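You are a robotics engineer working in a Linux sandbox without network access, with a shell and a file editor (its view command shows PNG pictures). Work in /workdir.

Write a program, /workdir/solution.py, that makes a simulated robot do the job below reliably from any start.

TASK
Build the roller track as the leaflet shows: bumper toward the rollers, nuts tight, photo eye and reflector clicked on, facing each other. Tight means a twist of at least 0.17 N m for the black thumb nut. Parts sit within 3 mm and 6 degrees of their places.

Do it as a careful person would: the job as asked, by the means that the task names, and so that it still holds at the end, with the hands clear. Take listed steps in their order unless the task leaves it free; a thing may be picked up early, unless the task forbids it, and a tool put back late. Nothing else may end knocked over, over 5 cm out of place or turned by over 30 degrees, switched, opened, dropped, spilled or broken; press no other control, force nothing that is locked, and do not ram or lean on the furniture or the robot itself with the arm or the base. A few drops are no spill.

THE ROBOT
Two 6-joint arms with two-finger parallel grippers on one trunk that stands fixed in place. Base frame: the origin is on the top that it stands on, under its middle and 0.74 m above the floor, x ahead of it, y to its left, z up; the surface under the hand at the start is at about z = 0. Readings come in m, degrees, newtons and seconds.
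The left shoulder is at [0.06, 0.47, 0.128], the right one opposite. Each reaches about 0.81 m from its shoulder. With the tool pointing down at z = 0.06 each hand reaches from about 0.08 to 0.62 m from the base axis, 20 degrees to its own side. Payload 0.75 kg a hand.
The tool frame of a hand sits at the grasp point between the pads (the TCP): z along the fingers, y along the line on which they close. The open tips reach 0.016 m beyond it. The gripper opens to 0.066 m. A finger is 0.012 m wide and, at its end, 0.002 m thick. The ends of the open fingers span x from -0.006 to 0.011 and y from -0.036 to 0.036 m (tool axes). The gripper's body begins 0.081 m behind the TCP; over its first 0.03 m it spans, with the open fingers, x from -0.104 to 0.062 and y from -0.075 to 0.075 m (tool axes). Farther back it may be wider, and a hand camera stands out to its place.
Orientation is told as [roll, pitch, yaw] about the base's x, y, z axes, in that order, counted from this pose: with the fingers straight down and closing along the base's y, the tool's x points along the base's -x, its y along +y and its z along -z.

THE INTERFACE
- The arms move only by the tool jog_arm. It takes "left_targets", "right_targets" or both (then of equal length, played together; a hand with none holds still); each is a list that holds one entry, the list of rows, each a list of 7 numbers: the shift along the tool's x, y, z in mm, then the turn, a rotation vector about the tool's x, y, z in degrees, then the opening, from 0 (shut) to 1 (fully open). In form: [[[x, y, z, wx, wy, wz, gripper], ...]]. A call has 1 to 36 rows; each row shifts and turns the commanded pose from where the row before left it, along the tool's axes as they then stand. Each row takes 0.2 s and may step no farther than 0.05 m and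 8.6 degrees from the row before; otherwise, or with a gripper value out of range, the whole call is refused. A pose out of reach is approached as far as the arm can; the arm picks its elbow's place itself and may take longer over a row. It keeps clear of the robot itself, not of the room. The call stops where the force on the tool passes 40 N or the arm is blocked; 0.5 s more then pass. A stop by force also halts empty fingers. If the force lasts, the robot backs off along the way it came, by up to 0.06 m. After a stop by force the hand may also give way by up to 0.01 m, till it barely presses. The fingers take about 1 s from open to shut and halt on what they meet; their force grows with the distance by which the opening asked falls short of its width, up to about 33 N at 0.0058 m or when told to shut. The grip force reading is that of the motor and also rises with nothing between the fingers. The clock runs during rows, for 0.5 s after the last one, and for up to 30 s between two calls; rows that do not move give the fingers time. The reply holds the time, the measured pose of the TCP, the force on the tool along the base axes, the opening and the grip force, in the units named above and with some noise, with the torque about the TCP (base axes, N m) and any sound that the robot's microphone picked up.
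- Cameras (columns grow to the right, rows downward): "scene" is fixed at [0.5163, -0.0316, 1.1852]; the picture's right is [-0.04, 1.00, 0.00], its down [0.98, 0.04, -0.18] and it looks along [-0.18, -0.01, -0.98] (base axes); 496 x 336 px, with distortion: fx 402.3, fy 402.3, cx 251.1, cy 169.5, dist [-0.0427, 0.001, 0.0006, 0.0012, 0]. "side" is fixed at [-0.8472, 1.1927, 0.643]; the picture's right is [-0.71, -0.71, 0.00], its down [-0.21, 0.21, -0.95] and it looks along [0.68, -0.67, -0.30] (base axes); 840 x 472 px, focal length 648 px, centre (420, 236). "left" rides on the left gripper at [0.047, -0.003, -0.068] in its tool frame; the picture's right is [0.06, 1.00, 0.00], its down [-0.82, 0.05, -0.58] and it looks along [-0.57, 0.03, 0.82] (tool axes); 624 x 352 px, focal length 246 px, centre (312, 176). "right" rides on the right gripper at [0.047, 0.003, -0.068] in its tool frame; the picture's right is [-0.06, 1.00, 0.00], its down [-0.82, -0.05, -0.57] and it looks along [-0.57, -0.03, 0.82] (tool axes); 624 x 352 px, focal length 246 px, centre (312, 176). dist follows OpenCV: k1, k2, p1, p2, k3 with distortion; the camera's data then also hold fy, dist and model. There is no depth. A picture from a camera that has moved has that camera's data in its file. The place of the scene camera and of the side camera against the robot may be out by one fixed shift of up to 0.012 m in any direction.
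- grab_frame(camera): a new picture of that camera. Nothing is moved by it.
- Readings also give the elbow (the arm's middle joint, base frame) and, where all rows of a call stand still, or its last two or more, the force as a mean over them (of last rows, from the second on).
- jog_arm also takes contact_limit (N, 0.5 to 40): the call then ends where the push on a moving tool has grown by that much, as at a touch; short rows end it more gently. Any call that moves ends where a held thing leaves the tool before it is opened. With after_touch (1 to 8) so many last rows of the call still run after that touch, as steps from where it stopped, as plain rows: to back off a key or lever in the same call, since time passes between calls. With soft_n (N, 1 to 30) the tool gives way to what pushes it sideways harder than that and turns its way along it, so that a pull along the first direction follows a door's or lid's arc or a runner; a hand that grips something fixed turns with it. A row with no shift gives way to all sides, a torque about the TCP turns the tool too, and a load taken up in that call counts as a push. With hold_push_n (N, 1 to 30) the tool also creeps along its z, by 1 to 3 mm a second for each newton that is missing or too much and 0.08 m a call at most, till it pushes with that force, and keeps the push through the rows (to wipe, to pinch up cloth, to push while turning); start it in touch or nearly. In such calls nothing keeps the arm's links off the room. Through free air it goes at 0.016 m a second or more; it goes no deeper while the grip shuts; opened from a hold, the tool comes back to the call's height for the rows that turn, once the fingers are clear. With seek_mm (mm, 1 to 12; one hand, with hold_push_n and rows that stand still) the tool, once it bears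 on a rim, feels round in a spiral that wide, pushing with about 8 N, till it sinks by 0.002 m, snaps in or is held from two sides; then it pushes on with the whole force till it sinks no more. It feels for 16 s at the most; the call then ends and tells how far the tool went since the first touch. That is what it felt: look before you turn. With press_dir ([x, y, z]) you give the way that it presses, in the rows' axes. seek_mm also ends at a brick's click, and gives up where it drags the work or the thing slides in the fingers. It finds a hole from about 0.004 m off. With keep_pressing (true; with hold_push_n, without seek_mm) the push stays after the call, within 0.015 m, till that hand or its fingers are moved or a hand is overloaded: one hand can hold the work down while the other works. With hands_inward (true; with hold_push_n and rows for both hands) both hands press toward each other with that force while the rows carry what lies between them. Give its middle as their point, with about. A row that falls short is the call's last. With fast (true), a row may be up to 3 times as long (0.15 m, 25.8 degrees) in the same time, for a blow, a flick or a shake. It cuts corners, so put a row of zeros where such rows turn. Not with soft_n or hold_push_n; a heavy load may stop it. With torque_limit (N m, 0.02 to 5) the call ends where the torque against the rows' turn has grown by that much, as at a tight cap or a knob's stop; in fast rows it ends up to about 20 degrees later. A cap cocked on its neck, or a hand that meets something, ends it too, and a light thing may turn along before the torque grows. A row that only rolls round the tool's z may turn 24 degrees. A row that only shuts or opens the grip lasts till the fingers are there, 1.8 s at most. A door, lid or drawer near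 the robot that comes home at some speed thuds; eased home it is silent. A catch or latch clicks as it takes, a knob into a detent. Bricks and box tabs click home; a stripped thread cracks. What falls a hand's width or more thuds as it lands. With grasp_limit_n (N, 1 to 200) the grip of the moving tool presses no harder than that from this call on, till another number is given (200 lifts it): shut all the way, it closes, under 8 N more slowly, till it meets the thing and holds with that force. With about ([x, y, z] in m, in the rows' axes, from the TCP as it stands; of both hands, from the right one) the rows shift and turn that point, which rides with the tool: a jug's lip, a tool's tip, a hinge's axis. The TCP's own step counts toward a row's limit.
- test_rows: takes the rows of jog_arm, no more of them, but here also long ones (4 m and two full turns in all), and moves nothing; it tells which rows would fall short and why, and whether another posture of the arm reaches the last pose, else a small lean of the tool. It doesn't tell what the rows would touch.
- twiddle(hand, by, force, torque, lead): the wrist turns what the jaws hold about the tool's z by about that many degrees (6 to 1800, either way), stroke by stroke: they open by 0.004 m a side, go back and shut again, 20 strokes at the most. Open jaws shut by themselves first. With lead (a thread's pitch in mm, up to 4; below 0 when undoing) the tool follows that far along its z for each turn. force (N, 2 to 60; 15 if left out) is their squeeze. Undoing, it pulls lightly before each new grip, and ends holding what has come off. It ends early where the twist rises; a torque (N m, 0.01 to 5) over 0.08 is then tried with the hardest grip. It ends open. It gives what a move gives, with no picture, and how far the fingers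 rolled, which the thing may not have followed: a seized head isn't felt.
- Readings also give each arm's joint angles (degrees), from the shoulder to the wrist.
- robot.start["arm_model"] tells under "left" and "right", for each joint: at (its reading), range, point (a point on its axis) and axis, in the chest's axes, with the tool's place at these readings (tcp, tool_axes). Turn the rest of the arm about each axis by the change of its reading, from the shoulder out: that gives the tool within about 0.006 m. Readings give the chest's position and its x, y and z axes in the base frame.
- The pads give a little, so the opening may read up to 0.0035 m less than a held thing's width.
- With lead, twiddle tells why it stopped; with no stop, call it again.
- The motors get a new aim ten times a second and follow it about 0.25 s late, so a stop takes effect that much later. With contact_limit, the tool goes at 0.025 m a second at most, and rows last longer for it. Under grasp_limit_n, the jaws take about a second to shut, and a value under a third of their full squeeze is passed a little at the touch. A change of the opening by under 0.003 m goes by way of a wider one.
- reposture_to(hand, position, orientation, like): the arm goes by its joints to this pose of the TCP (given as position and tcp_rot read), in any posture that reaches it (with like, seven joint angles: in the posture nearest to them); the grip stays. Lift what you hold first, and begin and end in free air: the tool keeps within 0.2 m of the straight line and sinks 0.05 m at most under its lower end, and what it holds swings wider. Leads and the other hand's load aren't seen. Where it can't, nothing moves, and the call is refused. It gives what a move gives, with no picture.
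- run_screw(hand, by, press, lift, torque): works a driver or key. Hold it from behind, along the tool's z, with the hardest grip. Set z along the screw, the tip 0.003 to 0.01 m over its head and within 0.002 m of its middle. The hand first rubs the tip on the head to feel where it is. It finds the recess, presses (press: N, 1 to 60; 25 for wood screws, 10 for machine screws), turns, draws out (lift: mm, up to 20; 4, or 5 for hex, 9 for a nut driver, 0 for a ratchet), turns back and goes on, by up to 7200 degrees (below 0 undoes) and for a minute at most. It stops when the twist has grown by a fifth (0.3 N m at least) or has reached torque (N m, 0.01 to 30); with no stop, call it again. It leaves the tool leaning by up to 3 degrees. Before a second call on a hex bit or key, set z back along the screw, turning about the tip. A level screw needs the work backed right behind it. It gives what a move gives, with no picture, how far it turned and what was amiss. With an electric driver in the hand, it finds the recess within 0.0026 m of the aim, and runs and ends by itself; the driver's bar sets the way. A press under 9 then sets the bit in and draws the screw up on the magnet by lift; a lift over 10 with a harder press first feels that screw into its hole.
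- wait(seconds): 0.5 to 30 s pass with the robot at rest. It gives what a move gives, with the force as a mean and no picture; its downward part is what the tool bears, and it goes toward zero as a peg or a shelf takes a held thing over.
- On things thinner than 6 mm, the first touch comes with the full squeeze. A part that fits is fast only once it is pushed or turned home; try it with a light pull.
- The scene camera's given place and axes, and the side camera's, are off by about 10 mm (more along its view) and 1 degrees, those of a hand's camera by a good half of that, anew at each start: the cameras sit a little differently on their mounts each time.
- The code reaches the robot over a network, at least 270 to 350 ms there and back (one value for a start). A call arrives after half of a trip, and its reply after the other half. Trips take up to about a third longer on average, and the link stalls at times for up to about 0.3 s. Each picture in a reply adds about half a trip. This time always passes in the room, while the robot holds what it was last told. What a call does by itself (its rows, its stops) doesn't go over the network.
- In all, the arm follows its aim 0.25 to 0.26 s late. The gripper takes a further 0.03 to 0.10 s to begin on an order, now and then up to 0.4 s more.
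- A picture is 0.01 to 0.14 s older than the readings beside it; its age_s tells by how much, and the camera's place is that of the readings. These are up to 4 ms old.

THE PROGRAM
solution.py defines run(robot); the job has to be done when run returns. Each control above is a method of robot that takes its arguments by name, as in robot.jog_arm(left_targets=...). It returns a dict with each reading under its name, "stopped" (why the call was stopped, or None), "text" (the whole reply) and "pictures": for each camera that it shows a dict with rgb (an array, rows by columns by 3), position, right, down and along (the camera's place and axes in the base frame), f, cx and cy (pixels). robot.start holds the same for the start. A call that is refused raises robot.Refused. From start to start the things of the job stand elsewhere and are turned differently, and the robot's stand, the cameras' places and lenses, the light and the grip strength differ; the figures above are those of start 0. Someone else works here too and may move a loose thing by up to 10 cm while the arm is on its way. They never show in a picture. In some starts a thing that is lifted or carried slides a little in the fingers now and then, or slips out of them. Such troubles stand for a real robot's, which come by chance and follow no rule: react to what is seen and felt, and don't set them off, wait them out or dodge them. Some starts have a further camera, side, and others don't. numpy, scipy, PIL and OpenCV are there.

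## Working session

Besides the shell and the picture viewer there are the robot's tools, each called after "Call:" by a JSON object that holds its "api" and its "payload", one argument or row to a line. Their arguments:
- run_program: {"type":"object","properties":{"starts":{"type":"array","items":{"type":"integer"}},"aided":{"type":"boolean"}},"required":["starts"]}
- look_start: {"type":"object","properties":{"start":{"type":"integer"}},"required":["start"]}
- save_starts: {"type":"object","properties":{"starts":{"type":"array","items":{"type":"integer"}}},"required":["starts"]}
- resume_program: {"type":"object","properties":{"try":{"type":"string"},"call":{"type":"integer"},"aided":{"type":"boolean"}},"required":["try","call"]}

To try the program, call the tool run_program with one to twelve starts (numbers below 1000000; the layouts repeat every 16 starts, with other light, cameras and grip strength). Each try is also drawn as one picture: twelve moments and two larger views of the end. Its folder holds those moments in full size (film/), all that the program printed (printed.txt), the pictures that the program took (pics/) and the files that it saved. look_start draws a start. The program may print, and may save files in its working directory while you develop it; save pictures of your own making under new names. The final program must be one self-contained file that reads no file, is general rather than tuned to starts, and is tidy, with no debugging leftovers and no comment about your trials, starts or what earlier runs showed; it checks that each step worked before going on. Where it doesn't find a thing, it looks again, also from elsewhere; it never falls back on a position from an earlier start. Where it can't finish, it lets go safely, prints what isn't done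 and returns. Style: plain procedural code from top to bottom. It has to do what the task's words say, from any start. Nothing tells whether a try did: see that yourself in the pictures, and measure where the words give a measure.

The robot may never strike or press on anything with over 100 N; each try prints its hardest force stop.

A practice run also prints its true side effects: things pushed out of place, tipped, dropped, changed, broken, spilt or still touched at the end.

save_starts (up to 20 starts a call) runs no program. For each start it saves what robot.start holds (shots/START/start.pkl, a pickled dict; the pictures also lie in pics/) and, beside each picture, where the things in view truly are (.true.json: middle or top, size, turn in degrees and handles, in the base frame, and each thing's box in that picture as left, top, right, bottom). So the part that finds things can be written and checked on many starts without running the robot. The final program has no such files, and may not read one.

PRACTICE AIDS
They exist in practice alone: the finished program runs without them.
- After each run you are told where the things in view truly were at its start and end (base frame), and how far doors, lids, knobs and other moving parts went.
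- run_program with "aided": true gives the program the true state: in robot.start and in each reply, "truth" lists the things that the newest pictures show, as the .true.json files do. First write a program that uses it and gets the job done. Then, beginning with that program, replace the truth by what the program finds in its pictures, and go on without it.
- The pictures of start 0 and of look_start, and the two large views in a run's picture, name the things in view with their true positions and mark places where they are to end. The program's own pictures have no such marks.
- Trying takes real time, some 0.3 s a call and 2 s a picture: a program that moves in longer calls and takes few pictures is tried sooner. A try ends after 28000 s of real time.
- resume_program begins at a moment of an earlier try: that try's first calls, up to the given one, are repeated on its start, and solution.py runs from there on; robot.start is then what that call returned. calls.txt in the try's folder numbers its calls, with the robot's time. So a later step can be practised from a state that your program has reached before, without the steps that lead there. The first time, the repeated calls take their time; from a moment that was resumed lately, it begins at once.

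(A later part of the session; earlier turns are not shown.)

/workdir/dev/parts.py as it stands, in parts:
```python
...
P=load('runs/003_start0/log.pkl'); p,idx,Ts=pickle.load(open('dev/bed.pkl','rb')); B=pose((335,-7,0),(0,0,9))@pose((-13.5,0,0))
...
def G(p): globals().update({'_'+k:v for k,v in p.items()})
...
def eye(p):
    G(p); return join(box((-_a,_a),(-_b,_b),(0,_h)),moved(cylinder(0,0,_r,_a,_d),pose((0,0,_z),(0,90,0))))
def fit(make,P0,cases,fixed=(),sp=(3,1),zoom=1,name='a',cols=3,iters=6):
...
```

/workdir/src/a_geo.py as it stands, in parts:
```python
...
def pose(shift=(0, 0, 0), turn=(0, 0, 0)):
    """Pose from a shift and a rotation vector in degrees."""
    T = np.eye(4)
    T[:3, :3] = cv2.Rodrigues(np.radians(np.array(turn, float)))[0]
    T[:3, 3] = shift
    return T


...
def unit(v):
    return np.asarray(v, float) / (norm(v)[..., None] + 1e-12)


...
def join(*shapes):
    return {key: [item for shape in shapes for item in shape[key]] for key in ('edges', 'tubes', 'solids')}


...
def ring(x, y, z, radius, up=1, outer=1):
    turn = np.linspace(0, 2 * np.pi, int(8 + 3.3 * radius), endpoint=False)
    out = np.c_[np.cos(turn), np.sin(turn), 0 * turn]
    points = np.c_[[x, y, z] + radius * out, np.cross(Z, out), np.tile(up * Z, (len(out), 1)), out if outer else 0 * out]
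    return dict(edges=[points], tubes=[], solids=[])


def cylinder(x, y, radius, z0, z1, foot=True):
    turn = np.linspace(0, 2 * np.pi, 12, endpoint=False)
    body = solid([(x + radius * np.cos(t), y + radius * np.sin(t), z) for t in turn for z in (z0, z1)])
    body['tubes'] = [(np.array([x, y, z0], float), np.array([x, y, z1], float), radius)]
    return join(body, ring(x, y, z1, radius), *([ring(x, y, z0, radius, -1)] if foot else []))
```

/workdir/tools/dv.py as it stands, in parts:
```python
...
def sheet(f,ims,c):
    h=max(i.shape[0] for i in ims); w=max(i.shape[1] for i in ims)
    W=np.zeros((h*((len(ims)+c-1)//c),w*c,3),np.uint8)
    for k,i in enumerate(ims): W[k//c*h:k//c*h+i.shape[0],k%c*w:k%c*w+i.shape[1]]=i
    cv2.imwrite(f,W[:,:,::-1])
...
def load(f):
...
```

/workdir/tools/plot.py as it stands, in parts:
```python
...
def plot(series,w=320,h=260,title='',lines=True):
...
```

View /workdir/v/a.png

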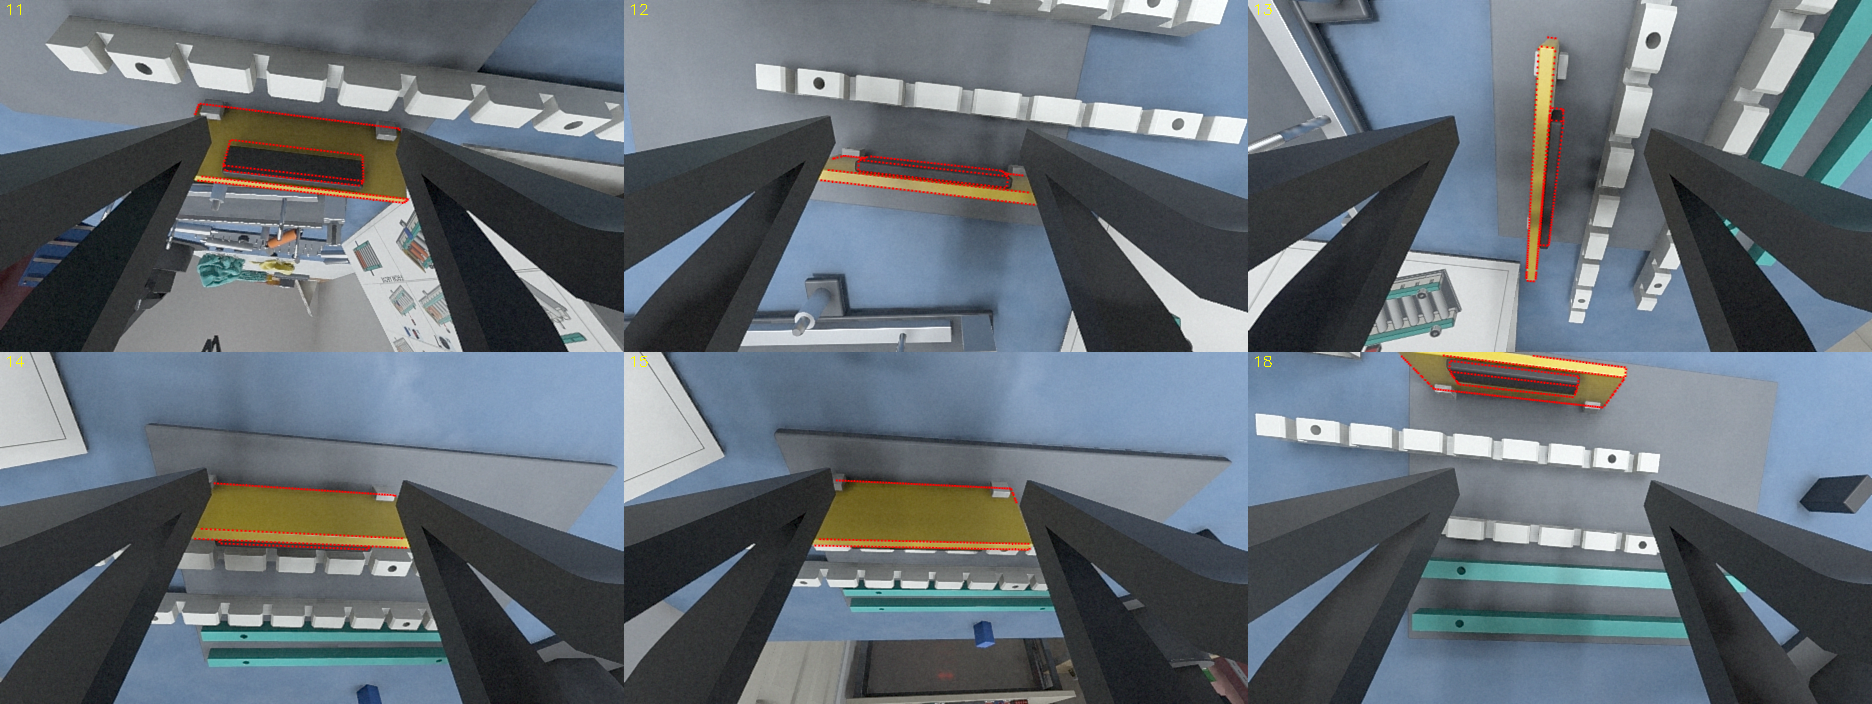

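View /workdir/v/b.png

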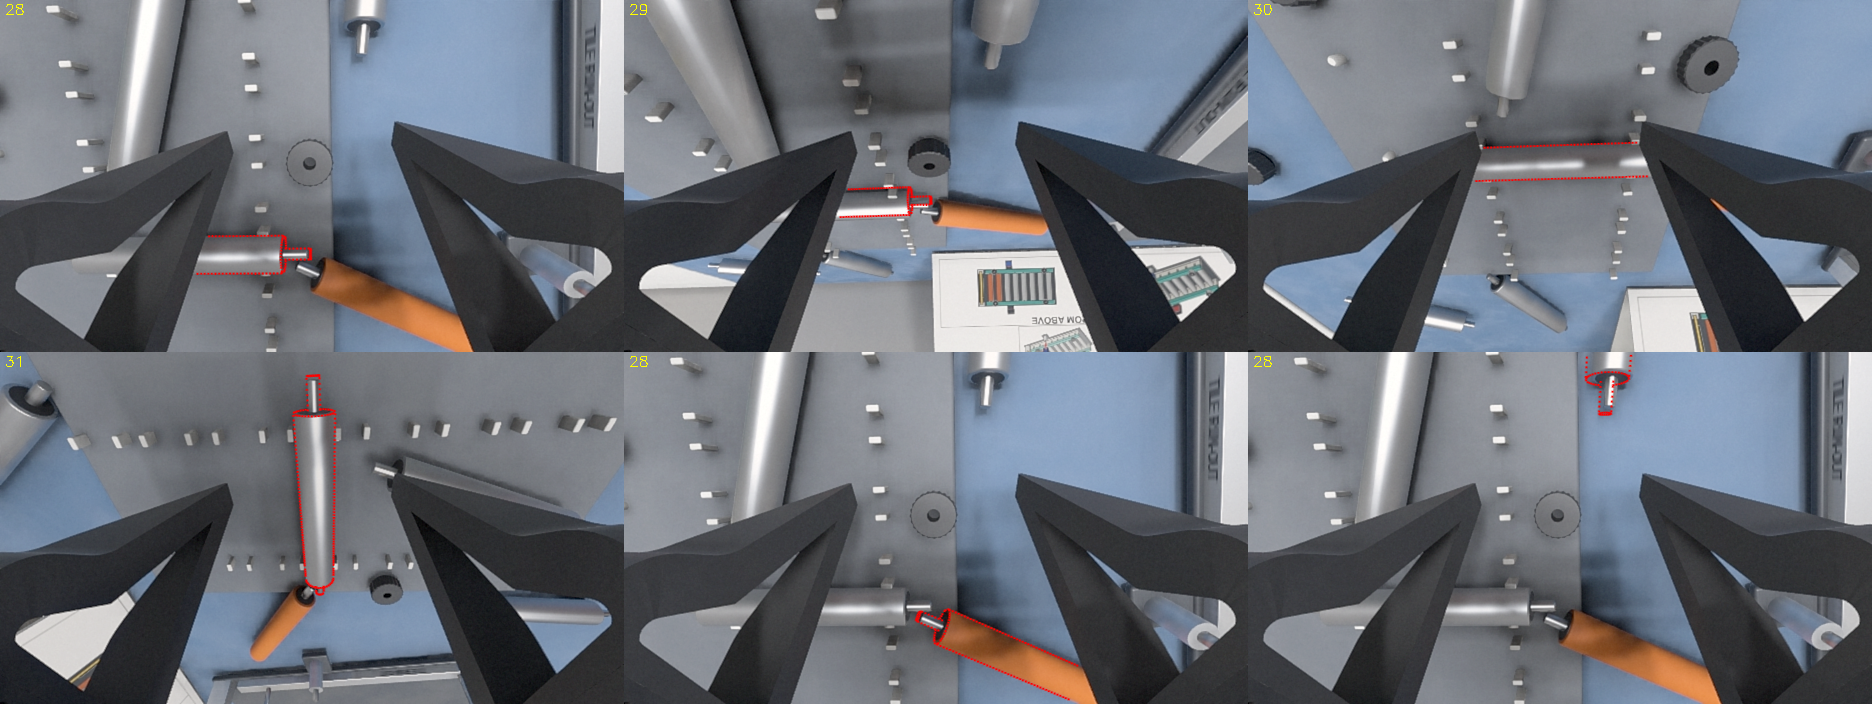

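View /workdir/v/c.png

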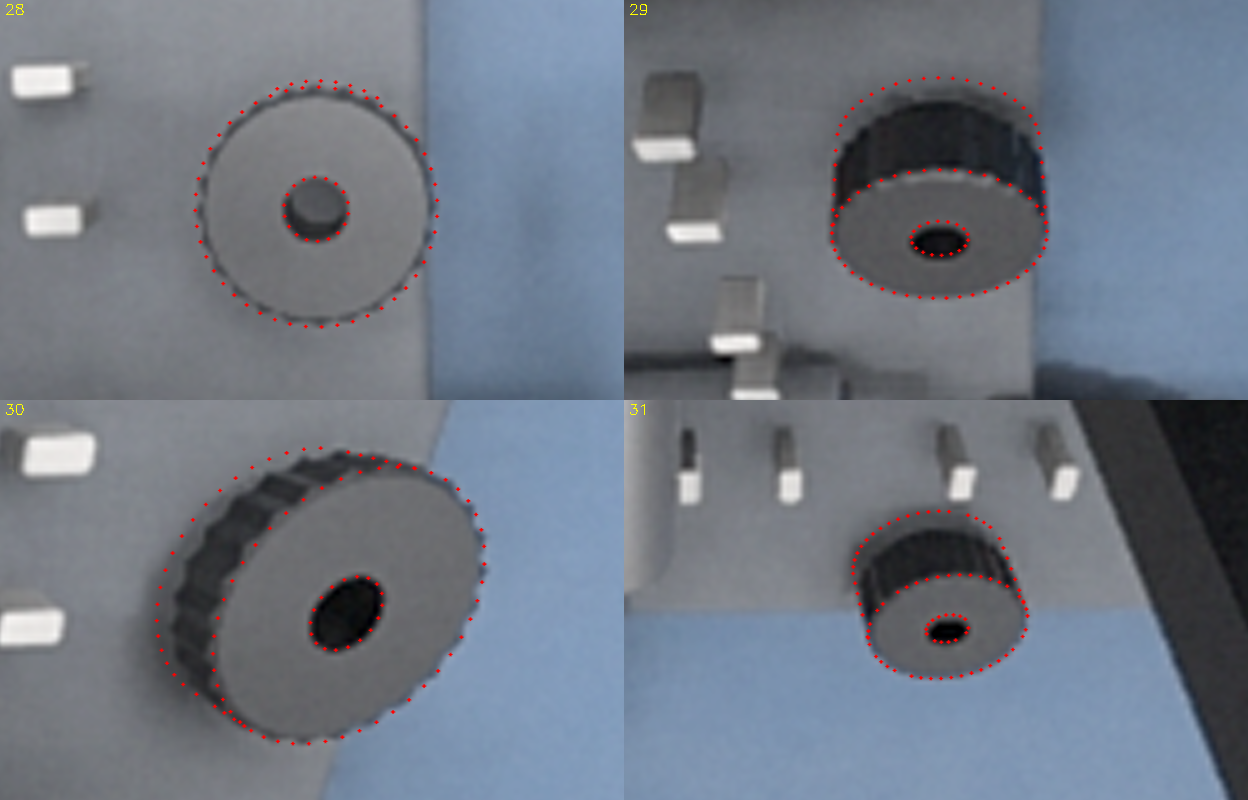

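```bash
cd /workdir && python - <<'EOF'
import json,glob
for s in range(16):
    seen={}
    for f in sorted(glob.glob(f'shots/{s}/pics/*.true.json')):
        for t in json.load(open(f))['things']: seen[(t['name'],tuple(t['centre']))]=t
    print(s,' | '.join(f"{t['name'].split()[-1][:4]} {int(t['centre'][0]*1000)},{int(t['centre'][1]*1000)} y{t['yaw']:.0f} t{t['tilt']} z{int(t['foot_top_z'][0]*1000)}" for k,t in sorted(seen.items()) if 'roller'!=t['name'].split()[-1]))
EOF
cat > /tmp/t.py <<'EOF'
exec(open('/workdir/dev/parts.py').read())
def nut(p):
    G(p); return join(cylinder(0,0,_r,_z0,_h),ring(0,0,_h,_hr,1,0))
N=pose((321,-222,8))
fit(nut,dict(r=11.6,h=13,hr=3.2,z0=4),[(28,N),(29,N),(30,N),(31,N)],fixed=('h','r'),name='c',zoom=5,cols=2,sp=(2,.3))
E=pose((427,204,8))
fit(stop,dict(l=68,t=3,h=52,bl=40,bt=9,b0=33,b1=47),[(11,E),(12,E),(13,E),(14,E),(15,E),(18,E)],fixed=('l','h'),name='a',zoom=2)
# triangulate the eye
def ray(p,uv): d=p['pose'][:3,:3]@np.r_[(np.array(uv)-p['centre'])/p['f'],1]; return p['pose'][:3,3],unit(d)
def tri(obs):
    A=np.zeros((3,3)); b=np.zeros(3)
    for i,uv in obs:
        o,d=ray(P[i],uv); M=np.eye(3)-np.outer(d,d); A+=M; b+=M@o
    return np.linalg.solve(A,b)
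print(tri([(19,(248,152)),(20,(294,145)),(22,(242,178)),(23,(266,130))]))
print(tri([(19,(236,185)),(20,(258,157)),(21,(341,162)),(23,(243,156))]))
EOF
python /tmp/t.py
```

```text
0 nut 207,-469 y162 t0 z0 | nut 321,-222 y-150 t0 z8 | bed 335,-7 y9 t0 z0 | rail 360,348 y0 t0 z8 | rail 360,393 y0 t0 z8 | stri 426,314 y178 t0 z8 | stri 458,251 y0 t0 z8 | stop 426,208 y-90 t0 z8
1 nut 171,-352 y37 t0 z0 | nut 504,-336 y112 t0 z8 | bed 306,15 y17 t0 z0 | rail 327,365 y0 t0 z8 | rail 397,416 y5 t0 z8 | stri 326,275 y0 t0 z8 | stri 449,503 y0 t0 z0 | stop 392,225 y-90 t0 z8
2 nut 186,-380 y-16 t0 z8 | nut 271,-459 y92 t0 z0 | bed 280,54 y180 t0 z0 | rail 309,551 y-16 t0 z0 | rail 342,416 y4 t0 z8 | stri 302,318 y0 t0 z8 | stri 302,363 y0 t0 z8 | stop 368,268 y-90 t0 z8
3 nut 537,-458 y23 t0 z0 | nut 568,-327 y-130 t0 z0 | bed 311,-20 y-91 t0 z0 | rail 322,262 y-1 t0 z8 | rail 352,403 y0 t0 z8 | stri 318,499 y-8 t0 z0 | stri 383,340 y178 t0 z8 | stop 418,218 y-90 t0 z8
4 nut 213,-450 y141 t0 z8 | nut 281,-490 y-73 t16 z-2 | bed 265,-66 y-90 t0 z0 | rail 234,382 y180 t0 z0 | rail 307,341 y-1 t0 z8 | stri 306,251 y-1 t0 z8 | stri 382,438 y1 t0 z0 | stop 371,155 y-91 t0 z8
5 nut 220,-443 y-8 t90 z-5 | nut 311,-227 y-53 t0 z8 | bed 312,-23 y-88 t0 z0 | rail 104,238 y-96 t0 z0 | rail 357,483 y147 t4 z0 | stri 349,280 y-3 t0 z8 | stri 351,325 y-3 t0 z8 | stop 411,226 y-93 t0 z8
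6 nut 372,-475 y65 t0 z0 | nut 494,-371 y79 t0 z8 | bed 338,40 y5 t0 z0 | rail 352,358 y0 t0 z8 | rail 352,403 y0 t0 z8 | stri 352,313 y0 t0 z8 | stri 402,271 y1 t0 z8 | stop 418,218 y-90 t0 z8
7 nut 92,-102 y40 t0 z0 | nut 267,-320 y-34 t0 z8 | bed 256,45 y-87 t0 z0 | rail 305,440 y2 t0 z8 | rail 346,545 y-159 t5 z0 | stri 306,387 y4 t0 z8 | stri 308,350 y2 t0 z8 | stop 375,302 y-88 t0 z8
8 nut 256,-349 y-53 t0 z8 | nut 481,-132 y-21 t0 z0 | bed 297,-17 y-88 t0 z0 | rail 302,371 y-8 t0 z8 | rail 314,478 y-168 t0 z0 | stri 349,307 y1 t0 z8 | stri 350,262 y1 t0 z8 | stop 417,214 y-89 t0 z8
9 nut 245,-323 y-102 t0 z8 | nut 622,-332 y-167 t0 z0 | bed 303,-6 y-91 t0 z0 | rail 352,358 y0 t0 z8 | rail 352,403 y0 t0 z8 | stri 352,313 y0 t0 z8 | stri 412,498 y6 t0 z0 | stop 418,218 y-90 t0 z8
10 nut 294,-513 y-101 t0 z0 | nut 616,-298 y-20 t0 z0 | bed 312,-61 y-92 t0 z0 | rail 170,87 y90 t0 z0 | rail 358,445 y-25 t0 z0 | stri 352,218 y0 t0 z8 | stri 432,275 y171 t0 z8 | stop 418,168 y-90 t0 z8
11 nut 334,-460 y145 t0 z0 | nut 563,-276 y-126 t0 z0 | bed 317,-30 y-90 t0 z0 | rail 300,505 y158 t0 z0 | rail 352,403 y0 t0 z8 | stri 352,268 y0 t0 z8 | stri 352,313 y0 t0 z8 | stop 418,218 y-90 t0 z8
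12 nut 234,-398 y-142 t0 z8 | nut 390,-541 y-127 t0 z0 | bed 230,-63 y4 t0 z0 | rail 297,403 y5 t0 z8 | rail 301,359 y5 t0 z8 | stri 304,314 y5 t0 z8 | stri 308,269 y5 t0 z8 | stop 378,224 y-85 t0 z8
13 nut 239,-416 y25 t0 z8 | nut 258,-304 y-70 t0 z8 | bed 314,-9 y-90 t0 z0 | rail 352,358 y0 t0 z8 | rail 381,497 y-13 t0 z0 | stri 352,268 y0 t0 z8 | stri 352,313 y0 t0 z8 | stop 418,218 y-90 t0 z8
14 nut 276,-461 y-91 t0 z0 | nut 344,-376 y88 t0 z8 | bed 315,34 y-90 t0 z0 | rail 344,410 y1 t0 z8 | rail 363,531 y34 t3 z0 | stri 345,365 y1 t0 z8 | stri 346,320 y1 t0 z8 | stop 413,271 y-89 t0 z8
15 nut 46,-273 y98 t0 z0 | nut 238,-362 y26 t0 z8 | bed 268,-13 y-101 t0 z0 | rail 232,348 y-178 t0 z8 | rail 352,403 y0 t0 z8 | stri 352,268 y0 t0 z8 | stri 430,467 y9 t90 z0 | stop 418,218 y-90 t0 z8
left mount [ 5.58 -2.96 -6.    0.06  0.4   0.32] 0.9037994485393137
right mount [-1.42 -0.42  6.7  -0.37  0.26 -0.15] 0.8618697468336084
left [ 0.56  0.06 -0.45 -3.79  2.51  0.1  10.94  6.66 -0.99]
right [ 0.19 -0.   -0.07 -1.11 -0.32  0.16 -3.63  2.35  0.06]
28 0.56 [-0.66  0.11 -0.9  -0.   -0.01  0.  ]
29 0.69 [-1.98  0.02 -0.14 -0.01 -0.07  0.  ]
30 0.61 [-1.13  0.31  0.54 -0.03  0.   -0.  ]
31 0.77 [-0.06 -0.    0.48  0.02 -0.01 -0.  ]
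hr=3.11(0.09) z0=4.14(0.29) [0.61 0.68 0.64 0.76]
28 [ 323.56 -223.2     6.14] [  2.56  -1.2   -1.86  -6.12 -14.78   0.36]
29 [ 318.69 -222.      8.14] [-2.31 -0.    0.14 -0.34 -0.5  -0.  ]
30 [ 319.56 -222.48    9.4 ] [-1.44 -0.48  1.4  -2.15  0.45 -0.  ]
31 [ 321.3  -222.61    9.03] [ 0.3  -0.61  1.03  0.29 -0.97  0.  ]
11 0.64 [ 1.46 -1.38  0.79 -0.95 -0.39 -0.36]
12 0.54 [ 0.07 -0.06 -2.13  0.31 -0.27 -0.53]
13 0.71 [ 0.26  0.22  0.46 -0.28  0.18 -0.51]
14 0.68 [ 0.97  0.65 -0.6   0.06  0.34 -0.45]
15 0.75 [-0.03  0.41  0.44  0.95  0.17 -0.53]
18 0.6 [ 0.47 -2.09 -0.72 -0.44 -0.2  -0.53]
t=2.98(0.04) bl=39.63(2.99) bt=9.06(0.11) b0=33.30(0.18) b1=46.92(0.12) [0.68 0.56 0.76 0.68 0.78 0.6 ]
11 [428.66 203.44   9.59] [ 1.66 -0.56  1.59 -2.   -0.52 -0.08]
12 [427.2  203.88   5.15] [ 0.2  -0.12 -2.85  0.46 -0.13 -0.58]
13 [426.95 203.22   8.89] [-0.05 -0.78  0.89 -1.45  0.44 -0.52]
14 [428.39 204.63   7.4 ] [ 1.39  0.63 -0.6   0.04  0.35 -0.44]
15 [427.45 203.37   9.73] [ 0.45 -0.63  1.73  1.67 -0.18 -0.97]
18 [427.39 202.01   7.57] [ 0.39 -1.99 -0.43 -0.53 -0.18 -0.52]
[301.97 507.05  25.23]
[312.72 501.6   33.62]
```

View /workdir/v/a.png

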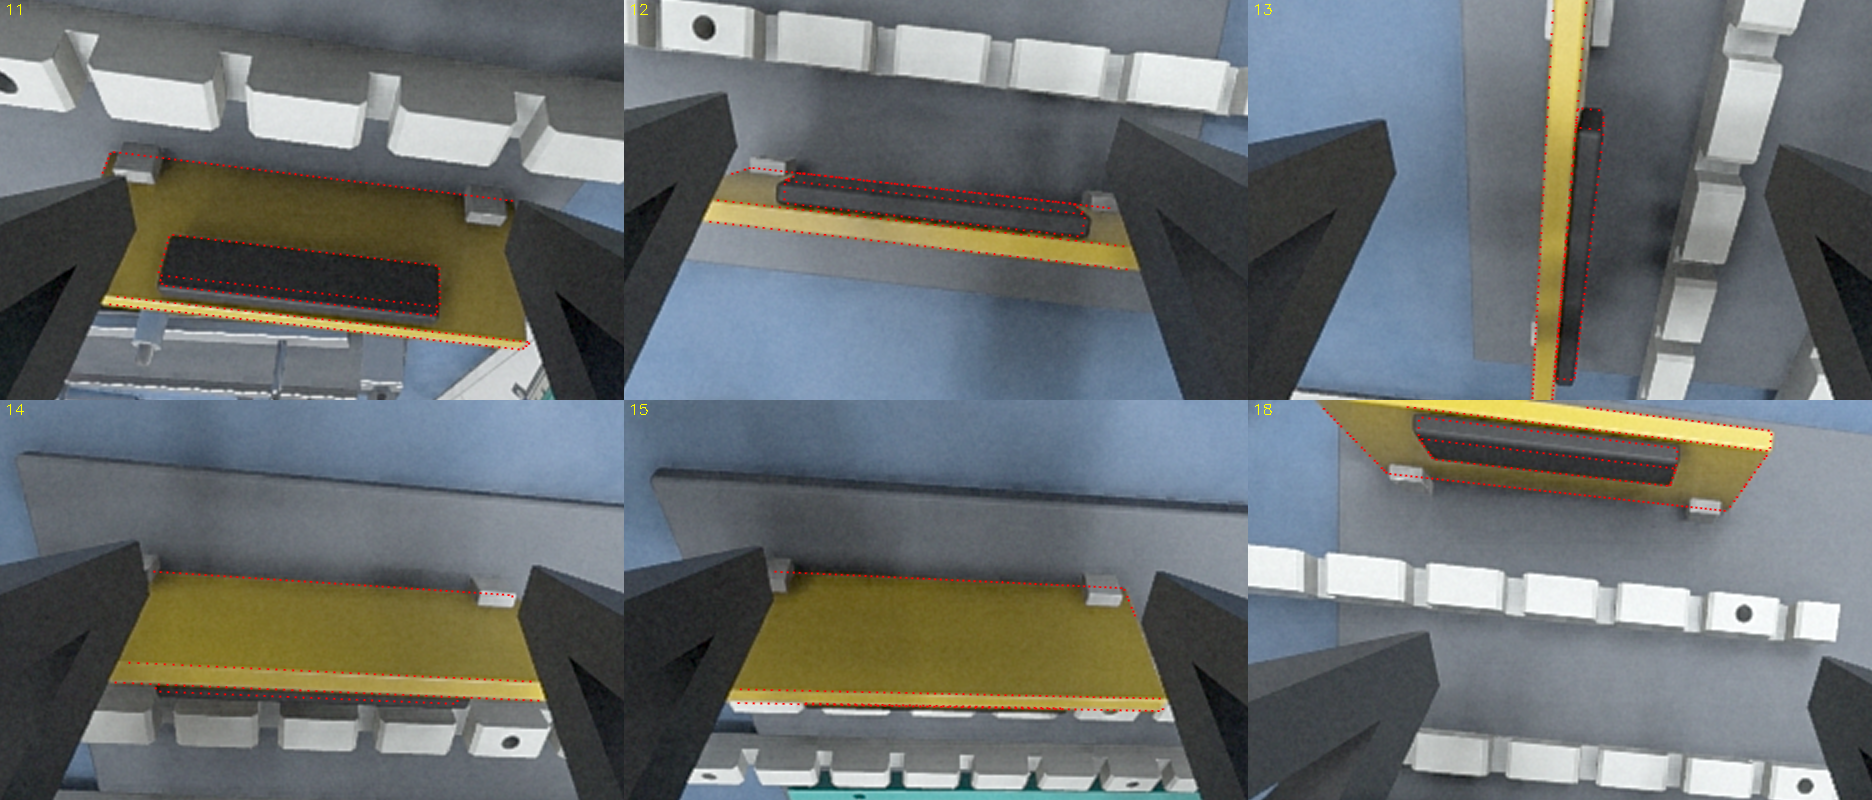

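```bash
cd /workdir && cat > /tmp/t.py <<'EOF'
exec(open('/workdir/dev/parts.py').read())
E=pose((312,501,0),(0,0,150))
fit(eye,dict(a=9,b=11,h=34,r=6,d=11.5,z=24),[(19,E),(20,E),(21,E),(22,E),(23,E),(16,E)],fixed=('h',),name='a',zoom=5,sp=(3,5))
EOF
python /tmp/t.py
```

```text
left mount [ 5.58 -2.96 -6.    0.06  0.4   0.32] 0.9037994485393137
right mount [-1.42 -0.42  6.7  -0.37  0.26 -0.15] 0.8618697468336084
left [ 0.56  0.06 -0.45 -3.79  2.51  0.1  10.94  6.66 -0.99]
right [ 0.19 -0.   -0.07 -1.11 -0.32  0.16 -3.63  2.35  0.06]
19 0.49 [ 0.33 -0.09  1.73 -0.17  2.41  5.55]
20 0.52 [ 0.9   2.57  6.52 -3.95  1.85  4.19]
21 0.48 [-5.11  1.38  9.53  0.16 -4.5   5.05]
22 0.43 [ 0.37 -1.93  2.77  3.08  3.51  1.96]
23 0.59 [ 1.44  0.2   5.55  4.07 -0.92  4.66]
16 0.59 [ 0.91  0.95  1.01 -3.65 -2.76 -2.09]
a=9.66(0.13) b=12.09(0.17) r=6.48(0.14) d=12.45(0.18) z=24.28(0.23) [0.49 0.52 0.56 0.48 0.48 0.69]
19 [314.4  501.19  -0.48] [-1.98 -1.37 -0.48 -0.24  0.98  5.9 ]
20 [311.74 502.     2.05] [ 0.72 -0.73  2.05 -2.21  0.69  5.02]
21 [313.28 499.98   4.46] [-1.62  0.24  4.46  0.03 -2.07  5.13]
22 [314.12 501.12   0.9 ] [-1.77 -1.17  0.9   1.4   2.29  5.06]
23 [311.74 499.97  -1.46] [-0.29  1.02 -1.46  2.99 -1.01  5.03]
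16 [310.26 508.49  -1.2 ] [ 5.25 -5.61 -1.2  -3.22 -1.47  3.87]
```

View /workdir/v/a.png

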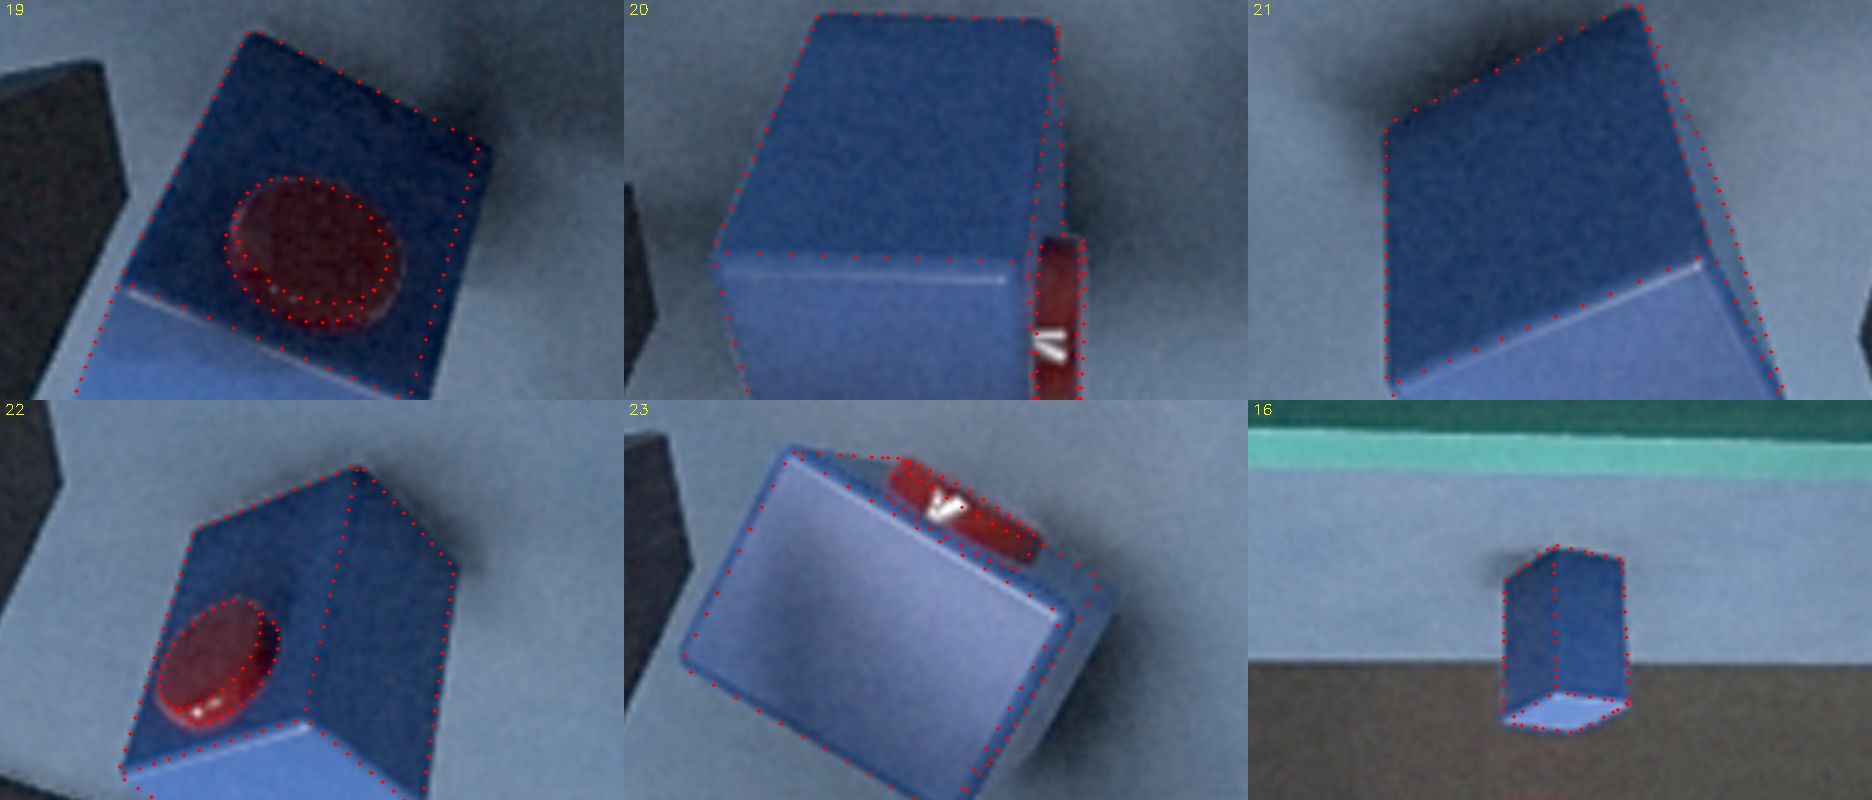

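```bash
cd /workdir && cat dev/e3.py; cat tools/plot.py; python - <<'EOF'
import pickle
st=pickle.load(open('shots/0/start.pkl','rb')); print({k:v for k,v in st['pictures']['left'].items() if k!='rgb'}); print(st['text'][:1500])
EOF
```

```text
def fk(h,q):
    p=SH[h].copy(); R=np.eye(3); q=np.array(q)+[0,11.3,-11.3,0,0,0]
    for ax,v,l in zip('zyyzyz',q,(0,.306,.3,0,0,.2)):
        R=R@Rot.from_euler(ax,v,degrees=True).as_matrix(); p=p+R[:,2]*l
    return p,R
def run(robot):
    x=X(robot); rng=np.random.default_rng(0); rec=[]
    P={'left':([.3,.12,.15],rpy([0,0,-60])),'right':([.3,-.3,.15],rpy([0,0,30]))}
    for h in P:
        x.go(h,*P[h],quiet=True); q0=ik(h,*P[h])
        def mv(d,**k):
            x.go(h,*fk(h,q0+d),quiet=True,**k); rec.append((h,x.st['time'],d,ik(h,*x.pose(h))-q0,x.st[h+'_ft_force']))
        for v in list(np.arange(0,2.01,.25))+list(np.arange(2,-2.01,-.25))+list(np.arange(-2,0.01,.25)): mv(v*np.array([.5,1,-1,1,1,1]))
        for i in range(6): mv(np.zeros(6))
        for i in range(30): mv(rng.normal(size=6)*1.2)
    pickle.dump(rec,open('rec.pkl','wb'))
import numpy as np,cv2
def plot(series,w=320,h=260,title='',lines=True):
    im=np.full((h,w,3),255,np.uint8); A=np.vstack([np.c_[s[0],s[1]] for s in series]); lo,hi=A.min(0),A.max(0); hi=hi+1e-9
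    f=lambda x,y:(int(30+(x-lo[0])/(hi[0]-lo[0])*(w-40)),int(h-20-(y-lo[1])/(hi[1]-lo[1])*(h-40)))
    cv2.line(im,f(lo[0],0),f(hi[0],0),(200,200,200)); cv2.line(im,f(0,lo[1]),f(0,hi[1]),(200,200,200))
    for s,c in zip(series,[(255,0,0),(0,0,255),(0,150,0),(0,0,0),(200,0,200),(0,160,160)]):
        P=[f(x,y) for x,y in zip(s[0],s[1])]
        for p in P: cv2.circle(im,p,2,c,-1)
        if lines and len(s)==2:
            for a,b in zip(P,P[1:]): cv2.line(im,a,b,c)
    cv2.putText(im,f'{title} y[{lo[1]:.2f},{hi[1]:.2f}] x[{lo[0]:.1f},{hi[0]:.1f}]',(2,12),0,.4,(0,0,0)); return im
{'position': array([0.3003, 0.0581, 0.2851]), 'right': array([-0.0551,  0.9984,  0.014 ]), 'down': array([0.8228, 0.0375, 0.5671]), 'along': array([ 0.5656,  0.0428, -0.8235]), 'f': 246.2, 'cx': 312.0, 'cy': 176.0, 'age_s': 0.048}
time: 0.0
left_position: [0.3468, 0.0625, 0.2155]
left_tcp_rot: [0.8, 0.6, -0.3]
left_ft_force: [0.3, -0.6, 1.2]
left_moment: [0.05, 0.01, 0.0]
left_opening: 0.0659
left_gripper_force: 0.1
left_joint angles: [54.9, 31.9, 0.0, 45.8, 0.0, 103.3, 54.5]
left_elbow: [0.1797, 0.299, 0.351]
right_position: [0.282, -0.2132, 0.3221]
right_tcp_rot: [-0.6, 0.5, 0.2]
right_ft_force: [0.1, 0.0, -0.8]
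right_moment: [0.02, -0.01, 0.02]
right_opening: 0.0659
right_gripper_force: 0.1
right_joint angles: [49.1, -0.5, 0.0, 72.4, 0.0, 108.9, 48.9]
right_elbow: [0.097, -0.4271, 0.4288]
chest position: [0.0001, -0.0, 0.128]
chest axes: [[1.0, 0.0004, 0.0], [-0.0004, 1.0, 0.0], [0.0, 0.0, 1.0]]
```

```bash
cd /workdir && cat > /tmp/t.py <<'EOF'
exec(open('/workdir/tools/dv.py').read()); exec(open('tools/plot.py').read())
ims=[]
for s in (4,13):
    rec=pickle.load(open(f'runs/005_start{s}/rec.pkl','rb'))
    for h in('left',):
        R=[r for r in rec if r[0]==h]; d=np.array([r[2] for r in R]); m=np.array([r[3] for r in R])
        for j in range(6): ims.append(plot([(d[:41,j],(m-d)[:41,j]),(d[41:,j],(m-d)[41:,j],0)],title=f's{s} j{j}'))
        print((m-d)[33:41])
sheet('v/a.png',ims,6)
EOF
python /tmp/t.py
```

```text
[[-0.26 -0.29  0.95  0.56 -0.43 -0.5 ]
 [-0.28 -0.22  0.91  0.84 -0.34 -0.54]
 [-0.23 -0.1   0.77  0.75 -0.12 -0.57]
 [-0.23 -0.07  0.71  0.75 -0.09 -0.57]
 [-0.27 -0.06  0.67  0.85 -0.07 -0.63]
 [-0.27 -0.1   0.71  0.85 -0.17 -0.62]
 [-0.26 -0.07  0.67  0.85 -0.16 -0.62]
 [-0.25 -0.07  0.64  0.85 -0.13 -0.61]]
[[-0.17 -0.6   0.44 -0.1  -0.17  0.02]
 [-0.17 -0.69  0.53 -0.04 -0.33 -0.07]
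 [-0.19 -0.67  0.47  0.06 -0.31 -0.1 ]
 [-0.19 -0.67  0.47  0.06 -0.31 -0.1 ]
 [-0.18 -0.65  0.42  0.06 -0.28 -0.1 ]
 [-0.17 -0.63  0.41  0.06 -0.28 -0.09]
 [-0.18 -0.62  0.38  0.06 -0.27 -0.09]
 [-0.15 -0.59  0.34  0.06 -0.26 -0.06]]
```

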